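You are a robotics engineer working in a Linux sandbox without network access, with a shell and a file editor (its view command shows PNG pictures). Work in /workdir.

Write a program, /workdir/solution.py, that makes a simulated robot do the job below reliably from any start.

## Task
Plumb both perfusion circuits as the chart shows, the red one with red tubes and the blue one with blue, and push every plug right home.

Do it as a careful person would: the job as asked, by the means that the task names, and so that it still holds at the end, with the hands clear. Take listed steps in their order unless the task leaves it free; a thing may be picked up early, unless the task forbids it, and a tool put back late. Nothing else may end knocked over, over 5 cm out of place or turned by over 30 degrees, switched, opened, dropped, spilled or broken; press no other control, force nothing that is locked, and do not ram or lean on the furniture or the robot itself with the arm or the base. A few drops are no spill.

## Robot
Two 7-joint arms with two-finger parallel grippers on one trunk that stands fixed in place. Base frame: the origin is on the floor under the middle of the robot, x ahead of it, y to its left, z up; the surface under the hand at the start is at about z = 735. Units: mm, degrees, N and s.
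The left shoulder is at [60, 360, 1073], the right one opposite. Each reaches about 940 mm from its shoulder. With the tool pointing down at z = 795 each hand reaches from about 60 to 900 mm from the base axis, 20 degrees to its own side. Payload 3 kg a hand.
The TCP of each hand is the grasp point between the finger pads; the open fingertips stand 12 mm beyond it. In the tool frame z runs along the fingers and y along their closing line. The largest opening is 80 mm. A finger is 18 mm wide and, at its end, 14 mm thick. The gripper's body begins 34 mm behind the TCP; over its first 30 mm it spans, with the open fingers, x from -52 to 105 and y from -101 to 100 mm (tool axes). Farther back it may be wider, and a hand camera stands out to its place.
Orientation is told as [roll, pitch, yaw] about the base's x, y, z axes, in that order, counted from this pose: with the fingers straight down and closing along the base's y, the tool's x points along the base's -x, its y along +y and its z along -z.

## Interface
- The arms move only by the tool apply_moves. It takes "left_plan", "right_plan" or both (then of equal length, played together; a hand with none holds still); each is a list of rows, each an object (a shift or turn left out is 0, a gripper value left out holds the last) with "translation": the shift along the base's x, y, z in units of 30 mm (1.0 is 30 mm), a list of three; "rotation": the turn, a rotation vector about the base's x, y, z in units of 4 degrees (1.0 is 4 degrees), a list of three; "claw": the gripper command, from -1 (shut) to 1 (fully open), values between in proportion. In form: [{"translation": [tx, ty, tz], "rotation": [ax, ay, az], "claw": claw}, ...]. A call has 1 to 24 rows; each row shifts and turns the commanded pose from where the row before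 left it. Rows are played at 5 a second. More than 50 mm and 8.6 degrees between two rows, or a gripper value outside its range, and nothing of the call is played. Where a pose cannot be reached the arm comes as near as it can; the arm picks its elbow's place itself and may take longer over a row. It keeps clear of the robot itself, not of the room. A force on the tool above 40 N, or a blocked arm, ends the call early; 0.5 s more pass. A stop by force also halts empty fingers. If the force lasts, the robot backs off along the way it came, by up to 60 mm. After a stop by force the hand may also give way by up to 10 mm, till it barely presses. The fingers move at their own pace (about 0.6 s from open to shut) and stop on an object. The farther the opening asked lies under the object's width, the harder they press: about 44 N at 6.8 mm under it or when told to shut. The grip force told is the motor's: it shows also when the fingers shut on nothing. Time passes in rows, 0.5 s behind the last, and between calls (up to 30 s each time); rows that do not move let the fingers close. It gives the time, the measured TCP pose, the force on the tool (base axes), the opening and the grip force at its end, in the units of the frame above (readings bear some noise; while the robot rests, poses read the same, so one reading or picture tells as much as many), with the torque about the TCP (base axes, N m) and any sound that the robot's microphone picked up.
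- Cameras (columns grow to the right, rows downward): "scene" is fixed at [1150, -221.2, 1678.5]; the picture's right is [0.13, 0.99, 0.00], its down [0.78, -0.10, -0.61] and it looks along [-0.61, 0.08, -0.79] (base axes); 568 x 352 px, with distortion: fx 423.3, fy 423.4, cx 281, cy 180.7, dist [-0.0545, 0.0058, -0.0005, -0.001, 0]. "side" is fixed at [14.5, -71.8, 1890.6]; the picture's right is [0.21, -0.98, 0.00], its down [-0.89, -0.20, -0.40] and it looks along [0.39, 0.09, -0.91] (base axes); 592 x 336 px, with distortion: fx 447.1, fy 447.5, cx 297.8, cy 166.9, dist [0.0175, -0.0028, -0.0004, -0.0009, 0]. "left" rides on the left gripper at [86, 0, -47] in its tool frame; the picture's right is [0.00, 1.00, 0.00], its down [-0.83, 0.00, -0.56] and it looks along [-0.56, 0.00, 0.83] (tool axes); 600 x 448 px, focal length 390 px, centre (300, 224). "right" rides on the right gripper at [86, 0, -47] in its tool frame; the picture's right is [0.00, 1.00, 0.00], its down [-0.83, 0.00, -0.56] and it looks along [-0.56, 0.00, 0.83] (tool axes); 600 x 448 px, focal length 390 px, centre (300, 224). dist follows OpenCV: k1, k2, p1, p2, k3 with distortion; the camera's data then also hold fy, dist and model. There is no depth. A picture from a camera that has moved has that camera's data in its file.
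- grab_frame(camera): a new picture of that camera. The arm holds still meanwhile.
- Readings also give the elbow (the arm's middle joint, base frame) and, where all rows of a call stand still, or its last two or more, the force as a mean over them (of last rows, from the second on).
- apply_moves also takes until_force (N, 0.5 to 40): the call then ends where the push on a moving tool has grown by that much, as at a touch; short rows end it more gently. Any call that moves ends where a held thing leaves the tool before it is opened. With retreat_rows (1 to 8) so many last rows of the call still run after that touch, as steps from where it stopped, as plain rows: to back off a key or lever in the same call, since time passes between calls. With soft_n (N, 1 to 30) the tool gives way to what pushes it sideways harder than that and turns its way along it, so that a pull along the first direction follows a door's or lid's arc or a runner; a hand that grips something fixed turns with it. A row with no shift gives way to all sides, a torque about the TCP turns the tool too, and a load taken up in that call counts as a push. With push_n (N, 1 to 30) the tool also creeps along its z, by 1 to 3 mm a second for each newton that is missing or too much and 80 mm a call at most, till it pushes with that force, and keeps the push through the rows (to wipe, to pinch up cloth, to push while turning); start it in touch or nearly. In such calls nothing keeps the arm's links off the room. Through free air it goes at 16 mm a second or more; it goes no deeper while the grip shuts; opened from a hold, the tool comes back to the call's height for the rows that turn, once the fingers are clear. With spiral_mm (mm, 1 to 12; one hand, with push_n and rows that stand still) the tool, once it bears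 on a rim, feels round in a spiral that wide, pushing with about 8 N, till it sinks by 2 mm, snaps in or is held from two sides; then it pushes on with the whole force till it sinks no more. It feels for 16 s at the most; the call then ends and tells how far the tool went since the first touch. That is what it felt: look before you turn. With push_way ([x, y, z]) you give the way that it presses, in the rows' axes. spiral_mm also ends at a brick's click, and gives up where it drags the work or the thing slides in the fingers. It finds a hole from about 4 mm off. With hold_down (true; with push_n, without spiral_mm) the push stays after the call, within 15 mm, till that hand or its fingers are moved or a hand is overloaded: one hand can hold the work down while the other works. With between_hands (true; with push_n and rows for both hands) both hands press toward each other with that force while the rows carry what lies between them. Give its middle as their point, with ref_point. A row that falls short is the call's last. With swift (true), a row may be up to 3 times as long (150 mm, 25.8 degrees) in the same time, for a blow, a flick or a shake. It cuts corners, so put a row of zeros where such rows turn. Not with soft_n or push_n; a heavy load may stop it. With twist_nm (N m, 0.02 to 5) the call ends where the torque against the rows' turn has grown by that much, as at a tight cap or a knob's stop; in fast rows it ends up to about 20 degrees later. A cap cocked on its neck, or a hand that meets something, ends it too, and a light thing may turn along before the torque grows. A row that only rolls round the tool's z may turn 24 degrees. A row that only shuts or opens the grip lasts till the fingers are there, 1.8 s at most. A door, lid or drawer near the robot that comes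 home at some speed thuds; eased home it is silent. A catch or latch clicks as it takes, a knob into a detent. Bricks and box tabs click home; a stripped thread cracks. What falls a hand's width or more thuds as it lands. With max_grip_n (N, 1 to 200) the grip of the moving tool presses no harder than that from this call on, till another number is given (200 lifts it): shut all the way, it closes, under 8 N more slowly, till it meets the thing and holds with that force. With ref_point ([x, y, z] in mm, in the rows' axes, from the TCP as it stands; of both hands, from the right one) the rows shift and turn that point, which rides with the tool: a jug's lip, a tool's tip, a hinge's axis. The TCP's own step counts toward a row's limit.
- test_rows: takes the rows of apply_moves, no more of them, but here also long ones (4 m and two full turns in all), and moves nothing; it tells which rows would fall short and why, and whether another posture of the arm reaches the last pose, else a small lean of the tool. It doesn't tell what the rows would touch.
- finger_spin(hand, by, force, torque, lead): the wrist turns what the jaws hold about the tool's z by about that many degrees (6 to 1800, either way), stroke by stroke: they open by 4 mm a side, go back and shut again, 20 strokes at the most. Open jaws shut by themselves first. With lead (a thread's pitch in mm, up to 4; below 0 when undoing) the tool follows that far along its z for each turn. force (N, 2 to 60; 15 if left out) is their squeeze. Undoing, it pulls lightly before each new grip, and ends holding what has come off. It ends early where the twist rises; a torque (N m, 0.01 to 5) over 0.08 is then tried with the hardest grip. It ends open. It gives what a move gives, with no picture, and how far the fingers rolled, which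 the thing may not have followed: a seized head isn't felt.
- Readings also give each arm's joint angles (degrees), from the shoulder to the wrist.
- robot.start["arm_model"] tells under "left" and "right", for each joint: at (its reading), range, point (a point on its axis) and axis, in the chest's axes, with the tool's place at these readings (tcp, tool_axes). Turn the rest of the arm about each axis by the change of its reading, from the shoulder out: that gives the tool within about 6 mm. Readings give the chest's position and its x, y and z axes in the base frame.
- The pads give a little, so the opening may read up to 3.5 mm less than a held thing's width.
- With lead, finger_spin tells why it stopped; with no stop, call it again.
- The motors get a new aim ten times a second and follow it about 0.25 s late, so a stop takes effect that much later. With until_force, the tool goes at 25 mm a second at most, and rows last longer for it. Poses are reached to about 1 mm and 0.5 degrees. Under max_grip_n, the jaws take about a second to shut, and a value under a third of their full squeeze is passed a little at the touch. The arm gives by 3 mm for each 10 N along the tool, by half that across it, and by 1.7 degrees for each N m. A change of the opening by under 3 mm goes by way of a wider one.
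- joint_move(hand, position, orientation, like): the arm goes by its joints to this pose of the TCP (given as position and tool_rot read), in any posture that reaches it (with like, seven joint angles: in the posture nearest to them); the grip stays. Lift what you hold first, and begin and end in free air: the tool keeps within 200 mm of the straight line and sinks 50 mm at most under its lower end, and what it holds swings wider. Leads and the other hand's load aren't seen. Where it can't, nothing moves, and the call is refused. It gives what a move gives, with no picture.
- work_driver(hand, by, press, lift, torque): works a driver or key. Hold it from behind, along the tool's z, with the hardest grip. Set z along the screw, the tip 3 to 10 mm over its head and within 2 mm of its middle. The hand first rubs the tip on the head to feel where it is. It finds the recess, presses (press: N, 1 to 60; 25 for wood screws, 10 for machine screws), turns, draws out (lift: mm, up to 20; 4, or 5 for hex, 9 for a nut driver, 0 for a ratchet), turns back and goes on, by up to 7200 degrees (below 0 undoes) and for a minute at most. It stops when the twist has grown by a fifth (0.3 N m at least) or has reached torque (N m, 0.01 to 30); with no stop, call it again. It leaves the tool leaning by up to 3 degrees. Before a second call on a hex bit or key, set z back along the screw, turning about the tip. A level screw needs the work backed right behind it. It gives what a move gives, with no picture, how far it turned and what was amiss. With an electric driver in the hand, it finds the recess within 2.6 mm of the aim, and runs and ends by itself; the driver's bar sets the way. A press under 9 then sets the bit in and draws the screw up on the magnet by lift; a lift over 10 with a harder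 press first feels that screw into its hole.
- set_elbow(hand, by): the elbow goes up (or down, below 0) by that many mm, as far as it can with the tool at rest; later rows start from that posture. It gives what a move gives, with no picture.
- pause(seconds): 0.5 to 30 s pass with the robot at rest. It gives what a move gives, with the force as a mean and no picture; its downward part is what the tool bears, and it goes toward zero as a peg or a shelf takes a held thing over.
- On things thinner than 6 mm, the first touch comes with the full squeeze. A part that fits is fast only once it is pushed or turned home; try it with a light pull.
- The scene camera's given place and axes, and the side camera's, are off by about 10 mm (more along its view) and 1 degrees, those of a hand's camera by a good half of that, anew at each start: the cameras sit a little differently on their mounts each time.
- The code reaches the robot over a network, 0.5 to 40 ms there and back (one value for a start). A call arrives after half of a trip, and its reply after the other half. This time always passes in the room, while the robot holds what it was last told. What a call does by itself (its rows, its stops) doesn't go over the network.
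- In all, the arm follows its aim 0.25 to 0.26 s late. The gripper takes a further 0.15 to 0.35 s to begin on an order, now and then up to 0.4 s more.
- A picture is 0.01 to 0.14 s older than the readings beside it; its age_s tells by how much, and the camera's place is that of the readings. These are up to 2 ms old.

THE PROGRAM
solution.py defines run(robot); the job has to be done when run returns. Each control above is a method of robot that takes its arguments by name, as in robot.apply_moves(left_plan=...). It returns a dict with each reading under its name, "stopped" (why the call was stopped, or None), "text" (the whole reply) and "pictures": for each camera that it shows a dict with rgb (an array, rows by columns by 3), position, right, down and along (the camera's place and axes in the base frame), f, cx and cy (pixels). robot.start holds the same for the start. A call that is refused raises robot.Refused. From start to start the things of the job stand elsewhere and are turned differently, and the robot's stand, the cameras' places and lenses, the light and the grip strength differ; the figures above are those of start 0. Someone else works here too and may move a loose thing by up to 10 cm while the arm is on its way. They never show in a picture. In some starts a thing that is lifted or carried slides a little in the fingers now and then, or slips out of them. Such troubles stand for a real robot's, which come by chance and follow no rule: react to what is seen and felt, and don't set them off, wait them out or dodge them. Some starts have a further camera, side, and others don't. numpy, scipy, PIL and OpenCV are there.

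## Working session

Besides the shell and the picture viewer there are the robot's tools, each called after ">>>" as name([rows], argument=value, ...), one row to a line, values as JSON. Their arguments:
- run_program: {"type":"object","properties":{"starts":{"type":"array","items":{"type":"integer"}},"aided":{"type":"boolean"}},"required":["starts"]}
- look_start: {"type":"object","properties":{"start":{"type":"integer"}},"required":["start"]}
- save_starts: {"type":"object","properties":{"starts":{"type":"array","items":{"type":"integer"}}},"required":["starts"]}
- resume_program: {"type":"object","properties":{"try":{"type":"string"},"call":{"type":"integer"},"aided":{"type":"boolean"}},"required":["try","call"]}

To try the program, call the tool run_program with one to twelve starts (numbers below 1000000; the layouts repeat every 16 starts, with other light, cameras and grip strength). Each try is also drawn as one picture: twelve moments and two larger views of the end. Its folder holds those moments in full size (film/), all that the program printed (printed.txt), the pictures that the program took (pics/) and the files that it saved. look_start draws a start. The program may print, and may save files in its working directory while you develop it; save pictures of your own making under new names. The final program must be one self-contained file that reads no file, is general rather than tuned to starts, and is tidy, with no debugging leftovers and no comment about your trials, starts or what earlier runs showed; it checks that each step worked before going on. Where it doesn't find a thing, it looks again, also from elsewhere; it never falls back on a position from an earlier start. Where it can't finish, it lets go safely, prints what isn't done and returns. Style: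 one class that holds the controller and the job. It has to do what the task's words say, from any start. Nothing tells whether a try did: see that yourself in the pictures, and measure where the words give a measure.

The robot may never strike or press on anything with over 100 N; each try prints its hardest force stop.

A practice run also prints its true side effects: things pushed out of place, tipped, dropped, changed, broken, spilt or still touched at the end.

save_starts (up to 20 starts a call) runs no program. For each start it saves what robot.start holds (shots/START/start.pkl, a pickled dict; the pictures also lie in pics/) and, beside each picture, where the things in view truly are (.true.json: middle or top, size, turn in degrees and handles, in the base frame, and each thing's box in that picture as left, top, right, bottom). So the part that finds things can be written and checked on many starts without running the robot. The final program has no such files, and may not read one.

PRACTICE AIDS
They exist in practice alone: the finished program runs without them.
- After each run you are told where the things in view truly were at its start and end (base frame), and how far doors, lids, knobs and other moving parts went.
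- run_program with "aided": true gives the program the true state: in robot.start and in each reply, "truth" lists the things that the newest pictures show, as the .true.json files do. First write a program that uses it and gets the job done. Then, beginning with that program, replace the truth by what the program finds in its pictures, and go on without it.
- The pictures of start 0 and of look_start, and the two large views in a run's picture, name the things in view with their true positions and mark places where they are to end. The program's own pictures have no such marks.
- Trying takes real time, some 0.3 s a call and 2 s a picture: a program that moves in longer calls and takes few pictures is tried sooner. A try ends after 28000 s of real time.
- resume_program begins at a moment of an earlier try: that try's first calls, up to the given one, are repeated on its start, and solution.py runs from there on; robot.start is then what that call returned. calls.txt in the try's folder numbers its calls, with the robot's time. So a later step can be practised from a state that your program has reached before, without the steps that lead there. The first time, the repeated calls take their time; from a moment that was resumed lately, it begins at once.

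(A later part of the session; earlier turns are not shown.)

```bash
cd /workdir; cat src/p3_plug* src/p4_plan*
```

```text
    # ------------------------------------------------------------------ plugs in pictures

    @staticmethod
    def plug_probes():
        """Pairs of points just inside and outside the coloured outline of a plug.

        Each row: along the axis, across it, round an end's rim as seen from behind and from ahead,
        a step toward the tip in the picture, and a weight that is positive where colour is due.
        """
        probes = []
        for step, inside in product((0.7, 2.2), (1, -1)):
            for side in (1, -1):
                probes += [(t, side * (BODY_RADIUS - inside * step), 0, 0, 0, inside) for t in (-9, -5, 0, 5, 9)]
                probes.append((BODY_HALF, side * 4.4, 4.8, 4.0, -inside * step, 1.5 * inside))
                probes.append((-BODY_HALF, side * 4.8, -1.0, -4.4, inside * step, inside))
                probes.append((-23, side * (2.0 - inside * step), 0, 0, 0, inside))
            probes.append((BODY_HALF, 0, 6.5, -2.0, -inside * step, 1.5 * inside))
            probes.append((-BODY_HALF, 0, 3.5, -6.5, inside * step, 3 * inside))
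            probes.append((-19, 0, 2.0, -2.5, -inside * step, 3 * inside))
        return np.array(probes)

    def plug_likeness(self, view, colour, centres, axes, probes=slice(None)):
        """How well plugs with these body centres and axes match the picture, from -1 to 1."""
        along, across, rim_behind, rim_ahead, step, weight = self.probes[probes].T[:, :, None]
        ray = self.unit(centres - self.optics(view)[0])
        side = self.unit(np.cross(ray, axes))
        from_behind = (ray * axes).sum(1)[:, None, None] > 0
        rim = np.where(from_behind, rim_behind, -rim_ahead)
        points = (centres[:, None] + along * axes[:, None] + across * side[:, None]
                  + rim * np.cross(side, axes)[:, None] + step * np.cross(side, ray)[:, None])
        tint = self.sample(view, view.tint[colour], points)
        return (2 * tint - 1) @ weight[:, 0] / np.abs(weight).sum()

    def climb(self, score, start, spread, rounds=10):
        """Maximises a batched score by sampling ever closer round the best guesses."""
        mean, scatter = np.array(start, float), np.diag(spread)
        for _ in range(rounds):
            tries = mean + self.rng.normal(size=(160, len(scatter))) @ scatter
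            tries[0] = mean
            best = tries[np.argsort(score(tries))[-20:]]
            scatter = (best - mean) / np.sqrt(len(best))
            mean = best.mean(0)
        return mean

    def fit_plug(self, views, colour, centre, axis=None):
        """The plug that best fits the pictures near this guess, or None if under two of them show the place."""
        views = [view for view in views if self.in_frame(view, centre, 18)]
        if len(views) < 2:
            return None

        def score(x):
            centres, axes = x[:, :3], self.unit(x[:, 3:])
            spine = centres[:, None] + np.array([[-7], [7], [TIP_AHEAD]]) * axes[:, None]
            sunk = np.maximum([6.3, 6.3, 1] - self.rig_distance(spine), 0).max(1)
            return np.mean([self.plug_likeness(view, colour, centres, axes) for view in views], 0) - 0.08 * sunk

        if axis is None:
            axes = self.unit(self.rng.normal(size=(1500, 3)) * [1, 1, 0.5] - 0.2 * UP)
            tries = np.c_[centre + axes * self.rng.normal(0, 2.5, (len(axes), 1)), axes]
            tries = tries[np.argsort(-score(tries))]
            starts = [tries[0], tries[np.argmax(tries[:, 3:] @ tries[0, 3:] < 0.3)]]
        else:
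            starts = [np.r_[centre, axis]]
        found = np.array([self.climb(score, x, [2, 2, 2, 0.2, 0.2, 0.3], 6) for x in starts])
        x = found[np.argmax(score(found))]
        x = self.climb(score, np.r_[x[:3], self.unit(x[3:])], [0.7, 0.7, 1, 0.08, 0.08, 0.15], 8)
        centre, axis = x[:3], self.unit(x[3:])
        fits = [self.plug_likeness(view, colour, centre[None], axis[None])[0] for view in views]
        return SimpleNamespace(centre=centre, axis=axis, tip=centre + TIP_AHEAD * axis,
                               fit=sorted(fits)[-2], last_fit=fits[-1])

    def fit_seated(self, views, hand, port):
        """The plug that stands in this port, with how far its back is from home; None if it does not show.

        It is told by its back and pale collar alone, as the parts behind it may be of its own colour.
        """
        mouth, way = self.port(hand, port)
        home = mouth - 2 * BODY_HALF * way
        views = [view for view in views if self.in_frame(view, home, 18)]
        along, across, *_, weight = self.probes.T
        probes = (along < -8) & ((weight > 0) | (across == 0))

        def plugs(backs):
            axes = self.unit(mouth + NOZZLE / 2 * way - backs)
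            return backs + BODY_HALF * axes, axes

        def score(backs):
            return np.mean([self.plug_likeness(view, COLOUR[hand], *plugs(backs), probes) for view in views], 0)

        if len(views) < 2:
            return None
        back = self.climb(score, home, [2.5] * 3)
        centre, axis = plugs(back)
        shows = score(back[None])[0] > 0.38
        return SimpleNamespace(centre=centre, axis=axis, error=np.linalg.norm(back - home)) if shows else None

    def find_plugs(self, views, colour):
        """All plugs of this colour that show in at least two of the pictures."""
        thickness = []
        for view in views:
            mask = cv2.morphologyEx((view.tint[colour] > 0.5).astype(np.uint8), cv2.MORPH_CLOSE, np.ones((2, 2)))
            thickness.append(cv2.GaussianBlur(cv2.distanceTransform(mask, cv2.DIST_L2, 5), (0, 0), 1.5))

        def bodylike(view, depth_map, points):
            radius = self.sample(view, depth_map, points) * ((points - view.eye) @ view.axes[:, 2]) / view.f
            return np.clip(1 - np.abs(radius - 6.3) / 4.5, 0, 1)

        seeds = []
        heights = TABLE + np.arange(3, 110, 1.5)
        for view, depth_map in zip(views, thickness):
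            eye, axes = self.optics(view)
            peaks = (depth_map >= maximum_filter(depth_map, 9)) & (depth_map > 2.5)
            for y, x in np.argwhere(peaks[:FINGER_ROW]):
                ray = axes @ np.r_[([x, y] - view.centre) / view.f, 1]
                if ray[2] > -0.2:
                    continue
                points = eye + ((heights - eye[2]) / ray[2])[:, None] * ray
                likeness = np.sort([bodylike(*pair, points) for pair in zip(views, thickness)], axis=0)
                merit = likeness.sum(0) * (likeness[-2] > 0.45) * (self.rig_distance(points) > 3.5)
                tops = (merit > 0) & (merit >= maximum_filter(merit, 13))
                seeds += zip(merit[tops], points[tops])
        plugs, tried = [], []
        for _, point in sorted(seeds, key=lambda seed: -seed[0]):
            if len(tried) >= 60 or any(np.linalg.norm(point - other) < 6 for other in tried):
                continue
            tried.append(point)
            plug = self.fit_plug(views, colour, point)
            if plug and plug.fit > 0.42 and self.rig_distance(plug.centre) > 3.5:
                plugs.append(plug)
                tried.append(plug.centre)
        plugs.sort(key=lambda plug: -plug.fit)
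        return [plug for i, plug in enumerate(plugs)
                if all(np.linalg.norm(plug.centre - other.centre) > 11 for other in plugs[:i])]

    def rig_distance(self, points):
        """Signed distance to the table, the rig's plate and the parts on it."""
        u, v, z = np.moveaxis((points - self.origin) @ self.turn, -1, 0)
        v = np.abs(v)

        def solid(outside, top):
            above = z - top
            return np.hypot(np.maximum(outside, 0), np.maximum(above, 0)) + np.minimum(np.maximum(outside, above), 0)

        distance = z
        for u0, u1, v0, v1, top in BLOCKS:
            distance = np.minimum(distance, solid(np.max([u0 - u, u - u1, v0 - v, v - v1], axis=0), top))
        for u0, v0, radius, top in DRUMS:
            distance = np.minimum(distance, solid(np.hypot(u - u0, v - v0) - radius, top))
        return distance


    # ------------------------------------------------------------------ planning

    def grasps(self, plugs, views, slants):
        """The poses in which the fingers can close on a plug's body without touching the room, with their costs.

        The hand may be rolled about the plug, or askew to it so that the fingers turn it as they close.
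        """
        twists = [(0, 0)] + [(sign * roll, sign * skew) for sign in (1, -1)
                             for roll, skew in ((12, 0), (30, 0), (55, 0), (85, 0), (0, 15), (0, 30))]
        options = []
        for plug, slant, (roll, skew) in product(plugs, slants, twists):
            grasp = self.grasp(plug, self.spin(plug.axis, roll) @ (UP - 0.1 * self.turn[:, 0]), slant, skew)
            if grasp:
                grasp.cost += abs(slant - 46) / 5 + abs(roll) / 10 + abs(skew) / 2
                grasp.cost += self.crowding(grasp, views) + self.staleness(grasp.pose)
                options.append(grasp)
        return options

    def crowding(self, grasp, views):
        """The cost of the tubes and the other plugs that lie where the fingers are to go."""
        place, turn = grasp.pose
        beside = np.array([grasp.plug.centre + t * grasp.axis + sign * (y + abs(grasp.skew) / 5) * turn[:, 1]
                           for t, y, sign in product(range(-15, 4, 3), range(10, 27, 2), (1, -1))])
        clutter = np.median([self.sample(view, view.coloured, beside) for view in views], 0).mean()
        fingers = place + self.hand_shape(grasp.opening)[:, :3] @ turn.T
        gaps = [np.linalg.norm(fingers - other.centre - t * other.axis, axis=1).min() - BODY_RADIUS
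                for other in self.in_sight if other is not grasp.plug for t in (-7, 0, 7)]
        return 100 * clutter + 4 * (1 - min([1, *gaps]))

    def staleness(self, pose):
        """The cost of coming to a pose at or near those which were tried since the last plug went in."""
        return sum(3 + 3 * (np.abs(turn - pose[1]).max() < 0.12) for place, turn in self.grasps_tried
                   if np.linalg.norm(place - pose[0]) < 25)

    def grasp(self, plug, side, slant, skew):
        """The deepest free grasp of a plug with the camera on that side of it, or None."""
        side = self.unit(side - plug.axis * (side @ plug.axis))
        axis = self.spin(side, skew) @ plug.axis
        turn, tip = self.tool_axes(axis, side, slant), plug.centre + TIP_AHEAD * axis
        sin, cos = np.sin(np.radians(slant)), np.cos(np.radians(slant))
        bites = np.arange(9, 3, -0.5)
        places = tip - (NOZZLE + 3.7 + 9 * sin + 12 * cos) * axis + (9 * abs(cos) + 12 * sin - bites)[:, None] * side
        poses, opening = [(place, turn) for place in places], OPENING + abs(skew) / 2.5
        free = np.minimum(self.clearance(poses, opening), self.clearance(poses, 12)) > 0.7
        if not free.any():
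            return None
        return SimpleNamespace(plug=plug, tip=tip, axis=axis, side=side, slant=slant, skew=skew, opening=opening,
                               pose=poses[np.argmax(free)], cost=2 * max(5 - bites[np.argmax(free)], 0))

    @staticmethod
    def grip_at(grasp, pose):
        """Where the plug lies in the tool once the fingers have closed in this pose and centred it."""
        axis, squeezed_ahead = grasp.axis @ pose[1], 0.17 * abs(grasp.skew)
        return SimpleNamespace(tip=(grasp.tip - pose[0]) @ pose[1] * [1, 0, 1] + squeezed_ahead * axis,
                               slant=np.degrees(np.arctan2(axis[0], axis[2])))

    def holding(self, grip, tip, axis, side):
        """The pose that brings the held plug to this place and axis."""
        turn = self.tool_axes(axis, side, grip.slant)
        return tip - turn @ grip.tip, turn

    def stance(self, hand, port, degrees):
        """A port's mouth, the way into it and the side of it on which the camera is to be."""
        mouth, way = self.port(hand, port)
        if port.startswith("PUMP"):
            return mouth, way, self.spin(way, SIDE[hand] * degrees) @ UP
        return mouth, way, self.heading(hand, degrees)

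    def exit_path(self, hand, pose, righting=35):
        """From a pose at a plug back along the fingers, then up into free air, more upright and off the shoulder."""
        place, turn = pose
        back = place - 55 * turn[:, 2]
        reach = (back - self.model[hand]["point"][0]) * [1, 1, 0]
        foot = back + max(NEAREST_ALOFT - np.linalg.norm(reach), 0) * self.unit(reach)
        upright = self.spin(np.cross(turn[:, 2], -UP), righting) @ turn
        poses = [(foot + height * UP, upright) for height in range(45, 260, 15)]
        free = self.clearance(poses, OPENING, aloft=True)
        return [(back, turn), (back + 25 * UP, turn), poses[np.argmax(free > min(15, free.max() - 5))]]

    def lifting(self, grasp, pitch):
        """Peels a tube off the table, tipping the plug up so that whatever lies across the tube slides off."""
        place, turn = grasp.pose
        ahead = self.unit(grasp.plug.axis * [1, 1, 0])
        top = CARRY_HEIGHT - place[2]
        return [(place + share * top * UP - back * ahead, self.spin(np.cross(ahead, UP), tip * pitch) @ turn)
                for share, back, tip in ((0.12, 5, 0.1), (0.45, 55, 0.7), (0.8, 120, 1), (1, 130, 1))]

    def lowering(self, hand, stance, grip, lay, stops=None):
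        """Brings a tube's first plug down before its goal, so that the free end comes to lie on the lay's heading.

        The tube trails behind the hand, which turns to its stance only once the table holds the free end.
        """
        (mouth, way, side), (_, tail, tilt, facing_tail) = stance, lay
        facing, usual_stops = (side, UPRIGHT_DESCENT) if way[2] < -0.5 else (way, LEVEL_DESCENT)
        out = self.heading(hand, tail)
        yaw = facing_tail * np.angle(complex(*-out[:2]) / complex(*facing[:2]), deg=True)
        poses = []
        for away, height, tilt_share, yaw_share in stops or usual_stops:
            lean = self.spin(UP, yaw_share * yaw) @ self.spin(np.cross(facing, UP), tilt_share * tilt)
            poses.append(self.holding(grip, mouth + away * out + height * UP, lean @ way, lean @ side))
        return poses + [self.holding(grip, mouth - HOVER * way, way, side)]

    def arches(self, hand, anchor, stance, grip, start):
        """Ever higher paths that swing a tube's second plug round the seated end to its port, with the tube slack."""
        mouth, way, side = stance
        root, end = self.tube_root(hand, anchor), self.holding(grip, mouth - 30 * way, way, side)
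        collar = grip.tip - PLUG_LENGTH * np.array([np.sin(np.radians(grip.slant)), 0, np.cos(np.radians(grip.slant))])
        first, last = (place + turn @ collar - root for place, turn in (start, end))
        flat_first, flat_last = complex(*first[:2]), complex(*last[:2])
        yaw = np.angle(complex(*end[1][:2, 1]) / complex(*start[1][:2, 1]), deg=True)
        pitch = Rotation.from_matrix(self.spin(UP, -yaw) @ end[1] @ start[1].T).as_rotvec(degrees=True)
        share = np.linspace(0, 1, 13)[1:]
        left, turned = (1 - share) ** 2, share ** 2 * (3 - 2 * share)
        radius = abs(flat_last) + left * (abs(flat_first) - abs(flat_last))
        flat = radius * np.exp(1j * (np.angle(flat_first) + turned * np.angle(flat_last / flat_first)))
        turns = [self.spin(UP, part * yaw) @ self.spin(pitch, part) @ start[1] for part in turned]
        for rise in (35, 55, 80):
            height = last[2] + left * (first[2] - last[2]) + rise * np.sin(np.pi * share ** 0.7)
            if np.hypot(radius, height).max() < max(TUBE_LENGTH - 15, np.linalg.norm(first)):
                poses = [(root + at - turn @ collar, turn) for at, turn in zip(np.c_[flat.real, flat.imag, height], turns)]
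                yield poses + [self.holding(grip, mouth - HOVER * way, way, side)]

    def tube_root(self, hand, port):
        """Where the tube leaves the plug that is seated in this port."""
        mouth, way = self.port(hand, port)
        return mouth - (PLUG_LENGTH - NOZZLE) * way

    def carrying(self, hand, stance, grip, paths):
        """The first of these paths to a port that is free, with the way in and out again; else None."""
        mouth, way, side = stance
        home = self.holding(grip, mouth + NOZZLE * way, way, side)
        leaving = [home] + self.exit_path(hand, home)[:2]
        if self.clearance([home] + self.subdivide(leaving, 10), OPENING).min() < 1:
            return None
        for path in paths:
            steps = self.subdivide(path, 15)
            tips = np.array([place + turn @ grip.tip for place, turn in steps])
            if self.clearance(steps, 12).min() > 3 and self.room_distance(tips).min() > 6:
                return SimpleNamespace(stance=stance, path=path, leaving=leaving)
        return None

    @staticmethod
    def choose(options, assess):
        """Assesses (cost, option) pairs, cheapest first; gives the plan with the best leeway for its cost, or None."""
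        best = None
        for cost, option in sorted(options, key=lambda pair: pair[0])[:150]:
            if best and best.merit > ENOUGH_LEEWAY - cost - 2:
                break
            plan = assess(*option)
            if plan and plan.leeway > 1.5:
                plan.merit = min(plan.leeway, ENOUGH_LEEWAY) - cost
                best = plan if best is None or plan.merit > best.merit else best
        return best

    def taking(self, hand, grasp, onward, guided=(), after=(), righting=35):
        """The plan to come down to a grasp and go on along a path, or None if the way down is not free."""
        approach = self.exit_path(hand, grasp.pose, righting)[::-1] + [grasp.pose]
        if self.clearance(self.subdivide(approach, 15), grasp.opening).min() < 0.5:
            return None
        arm = self.posture(hand, approach + onward, guided, after)
        return arm and SimpleNamespace(**vars(arm), grasp=grasp, approach=approach)

    def plan_lift(self, hand, grasps):
        """The best of these grasps for lifting a loose tube, or None; tubes near the rig go first."""
        def assess(grasp, pitch):
            lift = self.lifting(grasp, pitch)
            free = self.clearance(self.subdivide([grasp.pose] + lift, 15), 12).min() > 1
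            plan = self.taking(hand, grasp, lift) if free else None
            return plan and SimpleNamespace(**vars(plan), pitch=pitch)

        return self.choose([(grasp.cost + (45 - pitch) / 10 + self.local(hand, grasp.tip)[1] / 50, (grasp, pitch))
                            for grasp, pitch in product(grasps, (45, 25, 0))], assess)

    def sweeping(self, hand, plug, along, lean, length, camera_side):
        """Where shut fingers start to push a plug outward, square to that line, and their stroke; or None."""
        out = self.unit(np.cross(along, UP))
        out *= np.sign(out @ self.heading(hand, 90))
        turn, ahead = self.tool_axes(-UP, camera_side * out, camera_side * lean), plug.axis * [1, 1, 0]
        beside = plug.centre - 18 * camera_side * turn[:, 0] - 4 * ahead
        poses = [(beside - back * turn[:, 2], turn) for back in range(4, 11 + lean // 5)]
        free = self.clearance(poses, 0) > 1.8
        start, stroke = poses[np.argmax(free)], length * (out - 0.2 * ahead)
        path = self.subdivide([start, (start[0] + stroke, turn)], 15)
        if not free.any() or self.clearance(path, 0).min() < 1:
            return None
        met = [other for other in self.in_sight if other is not plug
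               and any(np.linalg.norm(other.centre - place) < 40 for place, _ in [start, *path])]
        return SimpleNamespace(pose=start, opening=0, stroke=stroke, end=path[-1],
                               cost=2 + lean / 5 + 22 * bool(met) + 1.5 * self.staleness(start))

    def plan_sweep(self, hand, plugs, limit):
        """The best way to push one of these plugs away from the rig's side at a cost under the limit, or None."""
        edge = self.turn[:, 0]
        pushes = [self.sweeping(hand, plug, along, lean, length, camera_side) for plug in plugs
                  if 190 < self.local(hand, plug.centre)[1] < 340 and abs(plug.axis @ edge) > 0.6
                  for along, (lean, length), camera_side in product((plug.axis, edge), SWEEPS, (1, -1))]
        return self.choose([(push.cost + push.pose[0] @ edge / 50, (push,)) for push in pushes if push and push.cost < limit],
                           lambda push: self.taking(hand, push, [push.end]))

    def port_lays(self, hand, port):
        """The ways to lower a plug to this port, with their costs; those tried before cost more."""
        return [(i + 2.5 * self.lays_tried[hand, lay], (self.stance(hand, port, lay[0]), lay))
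                for i, lay in enumerate(LAYS[port])]

    def table_lays(self, hand):
        """The ways to lay a tube down on a free lane of the table, with their costs."""
        lanes = np.array([self.local(hand, plug.centre)[1] for plug in self.loose[hand]])
        return [(abs(v - 420) / 40 + 4 * np.sum(np.abs(lanes - v) < 40) + 2.5 * self.lays_tried[hand, (v, tail, tilt, 1)],
                 ((self.place(hand, (u, v, 13)), -self.heading(hand, tail), UP), (v, tail, tilt, 1), TABLE_DESCENT))
                for v, (u, tail), tilt in product((380, 420, 460, 500), ((140, 0), (-140, 180)), (-30, 0))]

    def plan_lowering(self, hand, grip, lays):
        """The best of these ways to bring a tube's first plug down from aloft, or None."""
        def assess(stance, lay, stops=None):
            route = self.carrying(hand, stance, grip, [self.lowering(hand, stance, grip, lay, stops)])
            arm = route and self.posture(hand, route.path[:1], route.path[1:], route.leaving)
            return arm and SimpleNamespace(**vars(arm), **vars(route), lay=lay)

        return self.choose(lays, assess)

    def plan_fetch(self, hand, grasps, lays):
        """The best of these grasps for lifting a loose tube and bringing it down in one of these ways, or None."""
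        plan = self.plan_lift(hand, grasps)
        while plan and not self.plan_lowering(hand, self.grip_at(plan.grasp, plan.grasp.pose), lays):
            grasps = [grasp for grasp in grasps if grasp.slant != plan.grasp.slant]
            plan = self.plan_lift(hand, grasps)
        return plan

    def plan_arch(self, hand, port, anchor, grasps):
        """The best of these grasps from which the arm can bring a tube's second plug to its port, or None."""
        def assess(grasp, degrees):
            stance = self.stance(hand, port, degrees)
            grip = self.grip_at(grasp, grasp.pose)
            route = self.carrying(hand, stance, grip, self.arches(hand, anchor, stance, grip, grasp.pose))
            plan = route and self.taking(hand, grasp, route.path[:1], route.path[1:], route.leaving)
            return plan and SimpleNamespace(**vars(plan), **vars(route))

        return self.choose([(grasp.cost + 1.5 * i, (grasp, degrees))
                            for grasp, (i, degrees) in product(grasps, enumerate(STANCES[port]))], assess)

    def plan_regrasp(self, hand, port, lays):
        """The best way to take the plug that stands in this port and, given lays, to draw its tube up; or None."""
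        def assess(stance, lay=None):
            mouth, way, side = stance
            plug = self.proud.get((hand, port), SimpleNamespace(centre=mouth - BODY_HALF * way, axis=way))
            grasp = self.grasp(plug, side, SLANTS[0], 0)
            if grasp is None:
                return None
            grip = self.grip_at(grasp, grasp.pose)
            path = self.lowering(hand, stance, grip, lay)[::-1] if lay else [self.holding(grip, mouth, way, side)]
            plan = self.taking(hand, grasp, path[:1], path[1:]) or self.taking(hand, grasp, path[:1], path[1:], (), 0)
            return plan and SimpleNamespace(**vars(plan), stance=stance, path=path)

        return self.choose(lays or [(i, (self.stance(hand, port, degrees),)) for i, degrees in enumerate(STANCES[port])],
                           assess)
```

```bash
cd /workdir; cat src/p5_job*; cat dev/wrap.py; cat dev/ed.py
```

```text
    # ------------------------------------------------------------------ looking about

    def look(self, camera):
        time.sleep(0.3)
        return self.view(camera, self.act("grab_frame", camera=camera)["pictures"][camera])

    def look_from(self, hand, outlooks, count=None):
        """Pictures from the first few of these outlooks (place on the rig, distance, heading, tilt) in reach."""
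        self.park(OTHER[hand])
        views = []
        for uvz, distance, heading, tilt in outlooks:
            turn = self.tool_axes(-UP, self.heading(hand, heading), tilt - CAMERA_TILT)
            pose = self.place(hand, uvz) - turn @ (distance * CAMERA_ALONG + CAMERA_AT), turn
            if len(views) != count and self.clearance([pose], 80, aloft=True)[0] > 0 and self.go(hand, pose):
                views.append(self.look(hand))
        return views

    def park(self, hand):
        rest = np.array([330, self.origin[1] + 400 * SIDE[hand], 1130]), TOOL_DOWN
        if np.linalg.norm(self.pose(hand)[0] - rest[0]) > 30 and not self.go(hand, rest):
            raise RuntimeError(f"the {hand} arm cannot make room")

    def survey(self):
        """Finds the rig and measures its ports and the hand cameras."""
        for hand, side in SIDE.items():
            place, turn = self.pose(hand)
            self.follow(hand, [(place + 90 * UP, turn)])
            self.go(hand, (np.array([400.0, 340 * side - 40, 1130]), self.spin(np.eye(3)[0], -20 * side) @ TOOL_DOWN))
        overview = [self.look(camera) for camera in ("scene", *SIDE)]
        self.match_rig(overview)
        views = []
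        for outlooks in RIG_OUTLOOKS:
            for hand in SIDE:
                views += self.look_from(hand, outlooks)
            if self.calibrate(views):
                return
            self.match_rig(overview + views)
        raise RuntimeError("the rig's ports were not found")

    def free_plugs(self, hand, views):
        """The plugs of this hand's colour in the pictures that are not seated."""
        seats = [mouth - BODY_HALF * way for mouth, way in (self.port(*key) for key in self.seated)]
        self.in_sight = [plug for plug in self.find_plugs(views, COLOUR[hand])
                         if plug.fit > 0.48 and all(np.linalg.norm(plug.centre - seat) > 15 for seat in seats)]
        return self.in_sight

    def tube_fit(self, hand, views, anchor, plug):
        """How much of a tube between the plug in that port and this plug shows in the pictures, from 0 to 1."""
        root, way = self.tube_root(hand, anchor), self.port(hand, anchor)[1]
        collar = plug.tip - PLUG_LENGTH * plug.axis
        if np.linalg.norm(collar - root) > TUBE_LENGTH + 8:
            return 0.0
        t = np.linspace(0, 1, 36)[:, None]
        basis = [1, 5, 10, 10, 5, 1] * t ** np.arange(6) * (1 - t) ** np.arange(5, -1, -1)
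        gaps = [cv2.distanceTransform((view.tint[COLOUR[hand]] < 0.35).astype(np.uint8), cv2.DIST_L2, 3)
                for view in views]
        leads = np.array([root, root - 44 * way, collar - 44 * plug.axis, collar])

        def trace(x):
            ends = np.tile(leads, (len(x), 1, 1))
            curves = basis @ np.concatenate([ends[:, :2], x.reshape(-1, 2, 3), ends[:, 2:]], 1)
            seen = np.array([self.in_frame(view, curves) for view in views])
            misses = np.array([self.sample(view, gap, curves) for view, gap in zip(views, gaps)])
            return curves, seen, misses

        def score(x):
            curves, seen, misses = trace(x)
            length = np.linalg.norm(np.diff(curves, axis=1), axis=2).sum(1)
            return -np.where(seen, np.sqrt(np.minimum(misses, 30) + 1), 1.5).mean((0, 2)) - abs(length - TUBE_LENGTH) / 80

        start = (np.array([[2, 1], [1, 2]]) @ leads[1:3] / 3).ravel()
        tries = np.array([self.climb(score, start, [spread] * 6, 14) for spread in (15, 30, 50, 70)])
        _, seen, misses = trace(tries[np.argmax(score(tries))][None])
        return float(((seen & (misses < 2.5)).sum(0) >= np.maximum(seen.sum(0) * 0.6, 1)).mean())

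    def look_at(self, hand, u, v, distance, bearings):
        return self.look_from(hand, [((u, v, 25), distance, *bearing) for bearing in bearings], 3)

    def find_tail(self, hand, anchor):
        """Yields, from ever more pictures, the free plug of the tube that is seated in that port, and the pictures."""
        port = np.array(PORTS[anchor][:2])
        landing, views = LANDINGS.get(anchor, port), []
        for area, distance, bearings in ((landing, 290, BEARINGS), ((landing + port) / 2, 360, BEARINGS[3:])):
            views += self.look_at(hand, *area, distance, bearings)
            plugs = [plug for plug in self.free_plugs(hand, views)
                     if all(np.linalg.norm(plug.tip - other.tip) > 5 for other in self.loose[hand])]
            fits = [self.tube_fit(hand, views, anchor, plug) for plug in plugs]
            if plugs and max(fits) > 0.85:
                yield plugs[np.argmax(fits)], views

    def find_loose(self, hand):
        """Yields, for one area after another, the plugs of tubes that lie loose there and the pictures of them."""
        anchors = [port for link in LINKS for port, other in (link, link[::-1])
                   if (hand, port) in self.seated and (hand, other) not in self.seated]
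        self.loose[hand] = []
        for area in [None] + SEARCH_AREAS:
            views = self.look_at(hand, *area, 320, BEARINGS) if area else self.look_from(hand, TABLE_OUTLOOKS)
            plugs = [plug for plug in self.free_plugs(hand, views) if self.rig_distance(plug.centre) < 30
                     and all(self.tube_fit(hand, views, anchor, plug) < 0.85 for anchor in anchors)]
            self.loose[hand] += plugs
            yield plugs, views

    def inspect(self, hand):
        """Looks at every port of this hand's circuit and notes whether it is open or its plug is home or proud."""
        views = self.look_from(hand, RIG_OUTLOOKS[0] + RIG_OUTLOOKS[1])
        for key in product([hand], PORTS):
            holes = [patch[2].max() for patch in (self.port_patch(view, key, 2) for view in views) if patch]
            self.proud.pop(key, None)
            if holes and np.median(holes) > 0.35:
                self.seated.discard(key)
            elif plug := self.fit_seated(views, *key):
                self.seated.add(key)
                if plug.error > 2.5 + 0.3 * self.pushed_home[key]:
                    self.proud[key] = plug

    # ------------------------------------------------------------------ handling plugs

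    def lag(self, hand):
        return self.aim[hand][0] - self.pose(hand)[0]

    def approach(self, hand, plan):
        """Comes down to the last stop before a plug."""
        self.grasps_tried.append(plan.grasp.pose)
        self.set_claw(hand, plan.grasp.opening)
        if not self.travel(hand, plan.approach[0], plan.q):
            raise RuntimeError("there is no free way for the arm")
        self.move(hand, plan.approach[1:-1])

    def sweep(self, hand, plan):
        self.approach(hand, plan)
        place, turn = plan.grasp.pose
        self.follow(hand, [(place + self.lag(hand), turn)], step=3, until_force=6)
        self.follow(hand, [(self.aim[hand][0] + plan.grasp.stroke + UP, turn)], step=3, until_force=6)

    def pick(self, hand, plan, views=None):
        """Takes the plug, after a close look if it is known from pictures; gives the grasp as made and the grip."""
        self.approach(hand, plan)
        grasp = plan.grasp
        if views:
            plug = self.fit_plug(views + [self.look(hand)], COLOUR[hand], grasp.plug.centre, grasp.plug.axis)
            if plug is None or plug.last_fit < 0.45 or np.linalg.norm(plug.tip - grasp.plug.tip) > 7:
                raise RuntimeError("the plug is not where it was seen")
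            grasp = self.grasp(plug, grasp.side, grasp.slant, grasp.skew) or grasp
        place, turn = grasp.pose[0] + self.lag(hand), grasp.pose[1]
        self.move(hand, [(place - 22 * turn[:, 2], turn)])
        if self.follow(hand, [(place, turn)], step=2.5, until_force=8) > 4.5:
            raise RuntimeError("something is in the fingers' way")
        self.trail = []
        if not 10 < self.set_claw(hand, 0) < 13.5:
            raise RuntimeError("the fingers did not close on one plug")
        grasp.pose = self.pose(hand)
        return grasp, self.grip_at(grasp, grasp.pose)

    def fetch(self, hand, plan, views):
        """Lifts a loose tube by a plug; gives the grip."""
        grasp, grip = self.pick(hand, plan, views)
        self.carry(hand, [(None, pose) for pose in self.lifting(grasp, plan.pitch)], slack=40)
        return grip

    def lower(self, hand, grip, lays):
        """Brings the tube that hangs from the hand down in one of these ways; gives the stance that it comes to."""
        for _ in range(3):
            route = self.plan_lowering(hand, grip, lays)
            if route and self.travel(hand, route.path[0], route.q):
                self.lays_tried[hand, route.lay] += 1
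                self.carry(hand, route.waypoints)
                return route.stance
        raise RuntimeError("there is no free way to bring the tube down")

    def insert(self, hand, port, stance, grip):
        """Feels the held plug into its port and pushes it till it snaps home."""
        mouth, way, side = stance
        for offset in (0, 4, -4):
            place, turn = self.holding(grip, mouth - 2.5 * way + offset * side, way, side)
            self.follow(hand, [(place + self.lag(hand), turn)], step=6, until_force=8)
            snaps = self.heard.count("snap")
            self.act("apply_moves", **{hand + "_plan": [{}] * 3}, push_n=14, push_way=way.tolist(), spiral_mm=4)
            place, turn = self.aim[hand] = self.pose(hand)
            if self.heard.count("snap") > snaps:
                self.seated.add((hand, port))
                self.trail, self.grasps_tried, self.shunned = [], [], []
                return
            self.move(hand, [(place - HOVER * way, turn)])
            if not self.holds(hand):
                break
        raise RuntimeError("the plug did not go in")

    def put_back(self, hand):
        """Takes a plug that is still held back along the way that it came."""
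        for q, pose in self.trail[::-1]:
            if self.holds(hand) and (q is None or not self.swing(hand, q, pose)):
                self.follow(hand, [pose], 18, until_force=10)

    def let_go(self, hand):
        """Opens the fingers and withdraws by the way that the arm can best follow."""
        width = self.reading[hand + "_grip_width"]
        self.set_claw(hand, min(width + 12, 80) if self.reading[hand + "_grasp_force"] > 5 else max(width, OPENING))
        paths = [self.exit_path(hand, self.pose(hand), righting) for righting in (35, 0)]
        self.follow(hand, max((self.reachable(hand, path) for path in paths),
                              key=lambda steps: min(steps[-1][0][2] - paths[0][-1][0][2], -1)))

    # ------------------------------------------------------------------ the job

    def seat_first(self, hand, port):
        """Seats a loose tube's plug in this port, or shifts a tube that lies badly; False if none can be taken.

        Of several tubes, one that lies where the free end is to come down goes first.
        """
        for plugs, views in self.find_loose(hand):
            in_the_way = [plug for plug in plugs if len(plugs) > 2
                          and np.linalg.norm(self.local(hand, plug.centre)[:2] - LANDINGS[port]) < 65]
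            rounds = [(in_the_way, COST_LIMITS[0]), *product([plugs], COST_LIMITS)]
            if any(self.handle_loose(hand, port, group, views, limit) for group, limit in rounds):
                return True
        return False

    def handle_loose(self, hand, port, plugs, views, limit):
        """Seats one of these plugs, else lays it elsewhere, else pushes it aside; False if each costs too much."""
        grasps = [grasp for grasp in self.grasps(plugs, views, SLANTS + STEEP_SLANTS) if grasp.cost < limit]
        to_port, to_table = self.port_lays(hand, port), self.table_lays(hand)
        if plan := self.plan_fetch(hand, [grasp for grasp in grasps if grasp.slant in SLANTS], to_port):
            grip = self.fetch(hand, plan, views)
            self.insert(hand, port, self.lower(hand, grip, to_port), grip)
        elif plan := self.plan_fetch(hand, grasps, to_table):
            self.lower(hand, self.fetch(hand, plan, views), to_table)
        elif plan := self.plan_sweep(hand, plugs, limit):
            self.sweep(hand, plan)
        return bool(plan)

    def plan_second(self, hand, port, anchor):
        """Looks for the free end of the tube in the anchor port; gives the plan to seat it and the pictures, or None."""
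        for plug, views in self.find_tail(hand, anchor):
            if plan := self.plan_arch(hand, port, anchor, self.grasps([plug], views, SLANTS)):
                return plan, views
        return None

    def seat_second(self, hand, port, plan, views):
        _, grip = self.pick(hand, plan, views)
        self.carry(hand, [(None, plan.path[0]), *plan.waypoints])
        self.insert(hand, port, plan.stance, grip)

    def regrasp(self, hand, port, lays=None):
        """Takes the plug that stands in this port; gives the plan and the grip."""
        self.seated.discard((hand, port))
        try:
            self.park(OTHER[hand])
            plan = self.plan_regrasp(hand, port, lays)
            if plan is None:
                raise RuntimeError("the plug in the port is out of reach")
            return plan, self.pick(hand, plan)[1]
        except RuntimeError:
            self.seated.add((hand, port))
            raise

    def unplug(self, hand, port):
        """Draws a tube's first plug out again and lays the tube on the table, to begin anew."""
        plan, grip = self.regrasp(hand, port, self.port_lays(hand, port))
        self.carry(hand, [(None, plan.path[0]), *plan.waypoints])
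        self.lower(hand, grip, self.table_lays(hand))

    def check_tail(self, hand, port, anchor):
        """Begins a tube anew if its free end lies badly, while nothing is yet in the way of doing so."""
        self.let_go(hand)
        if not self.plan_second(hand, port, anchor):
            self.unplug(hand, anchor)

    def push_home(self, hand, port):
        plan, grip = self.regrasp(hand, port)
        del self.proud[hand, port]
        self.pushed_home[hand, port] += 1
        self.insert(hand, port, plan.stance, grip)

    def attempt(self, hand, port, other, number):
        """Does the next thing that this port needs, and lets go; False if there is nothing left to try."""
        try:
            if (hand, port) in self.proud:
                self.push_home(hand, port)
            elif (hand, other) not in self.seated:
                if port not in LAYS or not self.seat_first(hand, port):
                    return port in LAYS and number == 1
                if port == "PUMP OUT" and (hand, port) in self.seated:
                    self.check_tail(hand, other, port)
            elif len(self.grasps_tried) < 3 and (found := self.plan_second(hand, port, other)):
                self.seat_second(hand, port, *found)
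            elif other in LAYS:
                self.unplug(hand, other)
        except RuntimeError as setback:
            print(f"{COLOUR[hand]} {port}: {setback}")
            with suppress(RuntimeError):
                self.put_back(hand)
        finally:
            self.let_go(hand)
        return True

    def open_steps(self):
        """The ports still to do, in their order, each with its hand and the port at the other end of its tube.

        Both pump outlets come before the traps, whose plugs would be in the way; a hand does one tube at a time.
        """
        steps = []
        for link in LINKS:
            ends = (link, link[::-1])
            if link[0] == "PUMP OUT":
                steps += [(hand, *end) for end in ends for hand in SIDE]
            else:
                steps += [(hand, *end) for hand in SIDE for end in ends]
        steps = [step for step in steps if step[:2] not in self.seated or step[:2] in self.proud]
        begun = {step for step in steps if (step[0], step[2]) in self.seated or step[:2] in self.proud}
        return sorted(steps, key=lambda step: step not in begun and step[0] in {hand for hand, _, _ in begun})

    def work(self):
        """Attempts the first open step till none is left; inspects the rig at the end and when a plug pops out."""
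        attempts = Counter()
        while steps := [step for step in self.open_steps() if attempts[step] < ATTEMPTS]:
            attempts[steps[0]] += 1
            if not self.attempt(*steps[0], attempts[steps[0]]):
                attempts[steps[0]] = ATTEMPTS
            if "pop" in self.heard or not self.open_steps():
                self.heard.clear()
                for hand in SIDE:
                    with suppress(RuntimeError):
                        self.inspect(hand)

    def plumb(self):
        try:
            self.survey()
            self.work()
        except RuntimeError as reason:
            print(f"Stopped: {reason}")
        for hand in SIDE:
            with suppress(RuntimeError):
                self.park(hand)
        undone = [f"{COLOUR[hand]} {port}" for hand, port, _ in self.open_steps()]
        print("Not done: " + ", ".join(undone) if undone else "Both circuits are plumbed and every plug is home.")


def run(robot):
    Plumber(robot).plumb()


import pickle, os, sys, traceback
np.set_printoptions(precision=1, suppress=True, linewidth=220)
RESUME = None
HOLDPICS = True
POP = set()
DROP = {}
class Dev(Plumber):
    def __init__(s, robot):
        s.f = open('dev.txt', 'w'); s.n = 0; s.pics = []; s.stack = []; s.extra = {}
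        if RESUME:
            Plumber.__init__(s, SimpleNamespace(start=pickle.load(open('/workdir/shots/0/start.pkl', 'rb')))); st = pickle.load(open(RESUME, 'rb')); s.__dict__.update(st); s.robot = robot; s.reading = robot.start
        else: Plumber.__init__(s, robot)
    def note(s, *a): print('[%d t%.0f]' % (s.n, s.reading['time']), *a, file=s.f, flush=True)
    def act(s, name, **kw):
        try: r = Plumber.act(s, name, **kw); s.n += 1
        except s.robot.Refused as e: s.note('REFUSED', name, str(e)[:300], s.angles(kw.get('hand', 'left')).round(), np.round(kw.get('like', 0))); raise
        if name == 'grab_frame':
            d = dict(r['pictures'][kw['camera']]); d.update(cam=kw['camera'], n=s.n, tag='/'.join(s.stack), truth=r.get('truth'), state={k: v for k, v in s.reading.items() if k not in ('pictures', 'truth', 'arm_model')}, seated=set(s.seated), **s.extra)
            os.makedirs('log', exist_ok=True); pickle.dump(d, open('log/%04d.pkl' % s.n, 'wb')); s.truth = r.get('truth')
        else:
            ex = [l for l in r['text'].split('\n') if not l.startswith(('left_', 'right_', 'chest', 'time', 'stops so', 'truth', 'head pan')) and 'joints allow' not in l]
            if ex: s.note('   ', name, ex)
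            if name == 'joint_move':
                e = np.abs(s.angles(kw['hand']) - kw['like']).max()
                if e > 12: s.note('    posture differs', s.angles(kw['hand']), np.array(kw['like']))
        return r
    def attempt(s, hand, port, other, number):
        pickle.dump({k: v for k, v in s.__dict__.items() if k not in ('robot', 'f', 'reading', 'pics')}, open('state%04d.pkl' % s.n, 'wb'))
        s.note('=== seat', hand[0], port, '#%d' % number, 'cpu %.0f' % time.process_time()); s.extra = dict(step=(hand, port, other))
        return Plumber.attempt(s, hand, port, other, number)
    def put_back(s, hand):
        s.note('!!! setback', sys.exc_info()[1], 'w', s.reading[hand + '_grip_width']); s.look('scene'); s.look(hand); return Plumber.put_back(s, hand)
    def sweep(s, hand, plan): Plumber.sweep(s, hand, plan); s.look(hand)
    def unplug(s, hand, port): s.note('!!! unplug'); return Plumber.unplug(s, hand, port)
    def lower(s, hand, grip, lays):
        if len(lays) > 10: s.note('!!! table')
        return Plumber.lower(s, hand, grip, lays)
    def carry(s, hand, waypoints, slack=6.0):
        key = (*s.extra['step'][:2], slack > 10)
        if key in DROP:
            k = max(int(DROP.pop(key) * len(waypoints)), 1); Plumber.carry(s, hand, waypoints[:k], slack); waypoints = waypoints[k:]
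            s.note('!!! dropped on purpose at', s.local(hand, s.pose(hand)[0]).round()); s.set_claw(hand, 30); s.follow(hand, [s.aim[hand]]); s.set_claw(hand, 0)
        return Plumber.carry(s, hand, waypoints, slack)
    def inspect(s, hand):
        Plumber.inspect(s, hand); s.note('inspected', hand, sum(k[0] == hand for k in s.seated), {k: round(float(v.error), 1) for k, v in s.proud.items()})
    def fit_seated(s, views, hand, port):
        r = Plumber.fit_seated(s, views, hand, port); s.note('# seat', hand[0], port, r and round(r.error, 1)); return r
    def calibrate(s, views):
        r = Plumber.calibrate(s, views); s.note('cal', r, len(views), s.origin, s.size); return r
    def find_plugs(s, views, colour):
        r = Plumber.find_plugs(s, views, colour); h = 'left' if colour == 'red' else 'right'
        s.note('  plugs', len(views), len(r)); s.note('#', ' '.join('%s%.2f' % (s.local(h, p.tip).round().astype(int), p.fit) for p in r)); return r
    def tube_fit(s, hand, views, anchor, plug):
        r = Plumber.tube_fit(s, hand, views, anchor, plug)
        if r: s.note('  tube', s.local(hand, plug.tip).round(), '%.2f/%.2f' % (r, plug.fit))
        return r
    def choose(s, options, assess):
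        if not options: return None
        t = time.process_time(); b = Plumber.choose(options, assess); h = s.extra['step'][0]; d = ''
        if b and hasattr(b, 'grasp') and not hasattr(b.grasp, 'plug'): d = '!!! sweep %s %.0f lean%.0f' % (s.local(h, b.grasp.pose[0]).round(), np.linalg.norm(b.grasp.stroke), np.degrees(np.arccos(-b.grasp.pose[1][2, 2])))
        elif b and hasattr(b, 'grasp'): d = '%s sl%d sk%d c%.0f p%s' % (s.local(h, b.grasp.tip).round(), b.grasp.slant, b.grasp.skew, b.grasp.cost, getattr(b, 'pitch', ''))
        if b and hasattr(b, 'lay'): d += ' lay%s' % (b.lay,)
        elif b and hasattr(b, 'stance'): d += ' st%.0f' % np.degrees(np.arctan2(b.stance[2][1] * SIDE[h], -b.stance[2][0] if b.stance[1][2] < -.5 else b.stance[2][2]))
        s.note('  plan %d %.0fs' % (len(options), time.process_time() - t), d, b and 'lee%.0f' % b.leeway); return b
    def pick(s, hand, plan, views=None):
        g, grip = Plumber.pick(s, hand, plan, views); s.extra['grip'] = grip
        if HOLDPICS: s.look(hand)
        s.note('  picked %.2f' % getattr(g.plug, 'last_fit', 0), 'w', s.reading[hand + '_grip_width'], s.true_tip(hand, grip)); return g, grip
    def true_tip(s, hand, grip):
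        T = [np.array(t['centre']) for t in (getattr(s, 'truth', None) or []) if t['name'] == COLOUR[hand] + ' plug']
        if not T: return ''
        p, R = s.pose(hand); a = np.radians(grip.slant); d = np.array([np.sin(a), 0, np.cos(a)]); n = np.array([np.cos(a), 0, -np.sin(a)])
        e = (min(T, key=lambda c: np.linalg.norm(c - p)) - p) @ R + 15 * d - grip.tip
        return 'true %.1f %.1f' % (e @ d, e @ n) if np.linalg.norm(e) < 15 else ''
    def insert(s, hand, port, stance, grip):
        if HOLDPICS: s.look(hand)
        try:
            Plumber.insert(s, hand, port, stance, grip)
            if (hand, port) in POP:
                POP.remove((hand, port)); p, R = s.pose(hand)
                for k in range(8):
                    s.follow(hand, [(p - (2 + 1.0 * k) * stance[1], R)])
                    if 'pop' in s.heard: break
                s.note('!!! popped on purpose after', 2 + k, s.reading[hand + '_force']); s.follow(hand, [(p - 2.5 * stance[1], R)])
        finally:
            p, R = s.pose(hand); e = p + R @ grip.tip - stance[0]
            s.note('  in %.1f %.1f %.1f' % (e @ stance[1], e @ stance[2], e @ R[:, 1]), 'w', s.reading[hand + '_grip_width'])
    def follow(s, hand, poses, *a, **kw):
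        r = Plumber.follow(s, hand, poses, *a, **kw)
        if r > 4: s.note('    short', s.pose(hand)[0] - poses[-1][0], s.angles(hand).round(), s.reading[hand + '_force'])
        return r
def tagged(name):
    f = getattr(Dev, name)
    def g(s, *a, **k):
        s.stack.append(name)
        try: return f(s, *a, **k)
        finally: s.stack.pop()
    setattr(Dev, name, g)
for name in ('survey', 'seat_first', 'seat_second', 'plan_second', 'unplug', 'put_back', 'pick', 'insert', 'inspect'):
    if hasattr(Dev, name): tagged(name)
def run(robot):
    d = Dev(robot)
    try: d.work() if RESUME else d.plumb()
    except Exception as e: traceback.print_exc(file=d.f); print("CRASH", repr(e))
    d.note('END', len(d.seated), 'cpu %.0f' % time.process_time()); print('seated', len(d.seated), 'calls', d.n)
def sub(f,a,b):
    f='/workdir/'+(f if '/' in f else 'src/'+f+'.py'); s=open(f).read(); assert s.count(a)==1,(f,a,s.count(a)); open(f,'w').write(s.replace(a,b))
def between(f,a,b,new):
    f='/workdir/'+(f if '/' in f else 'src/'+f+'.py'); s=open(f).read(); assert s.count(a)==1,(f,a,s.count(a)); i=s.index(a); j=s.index(b,i+1) if b else len(s); open(f,'w').write(s[:i]+new+s[j:])
```

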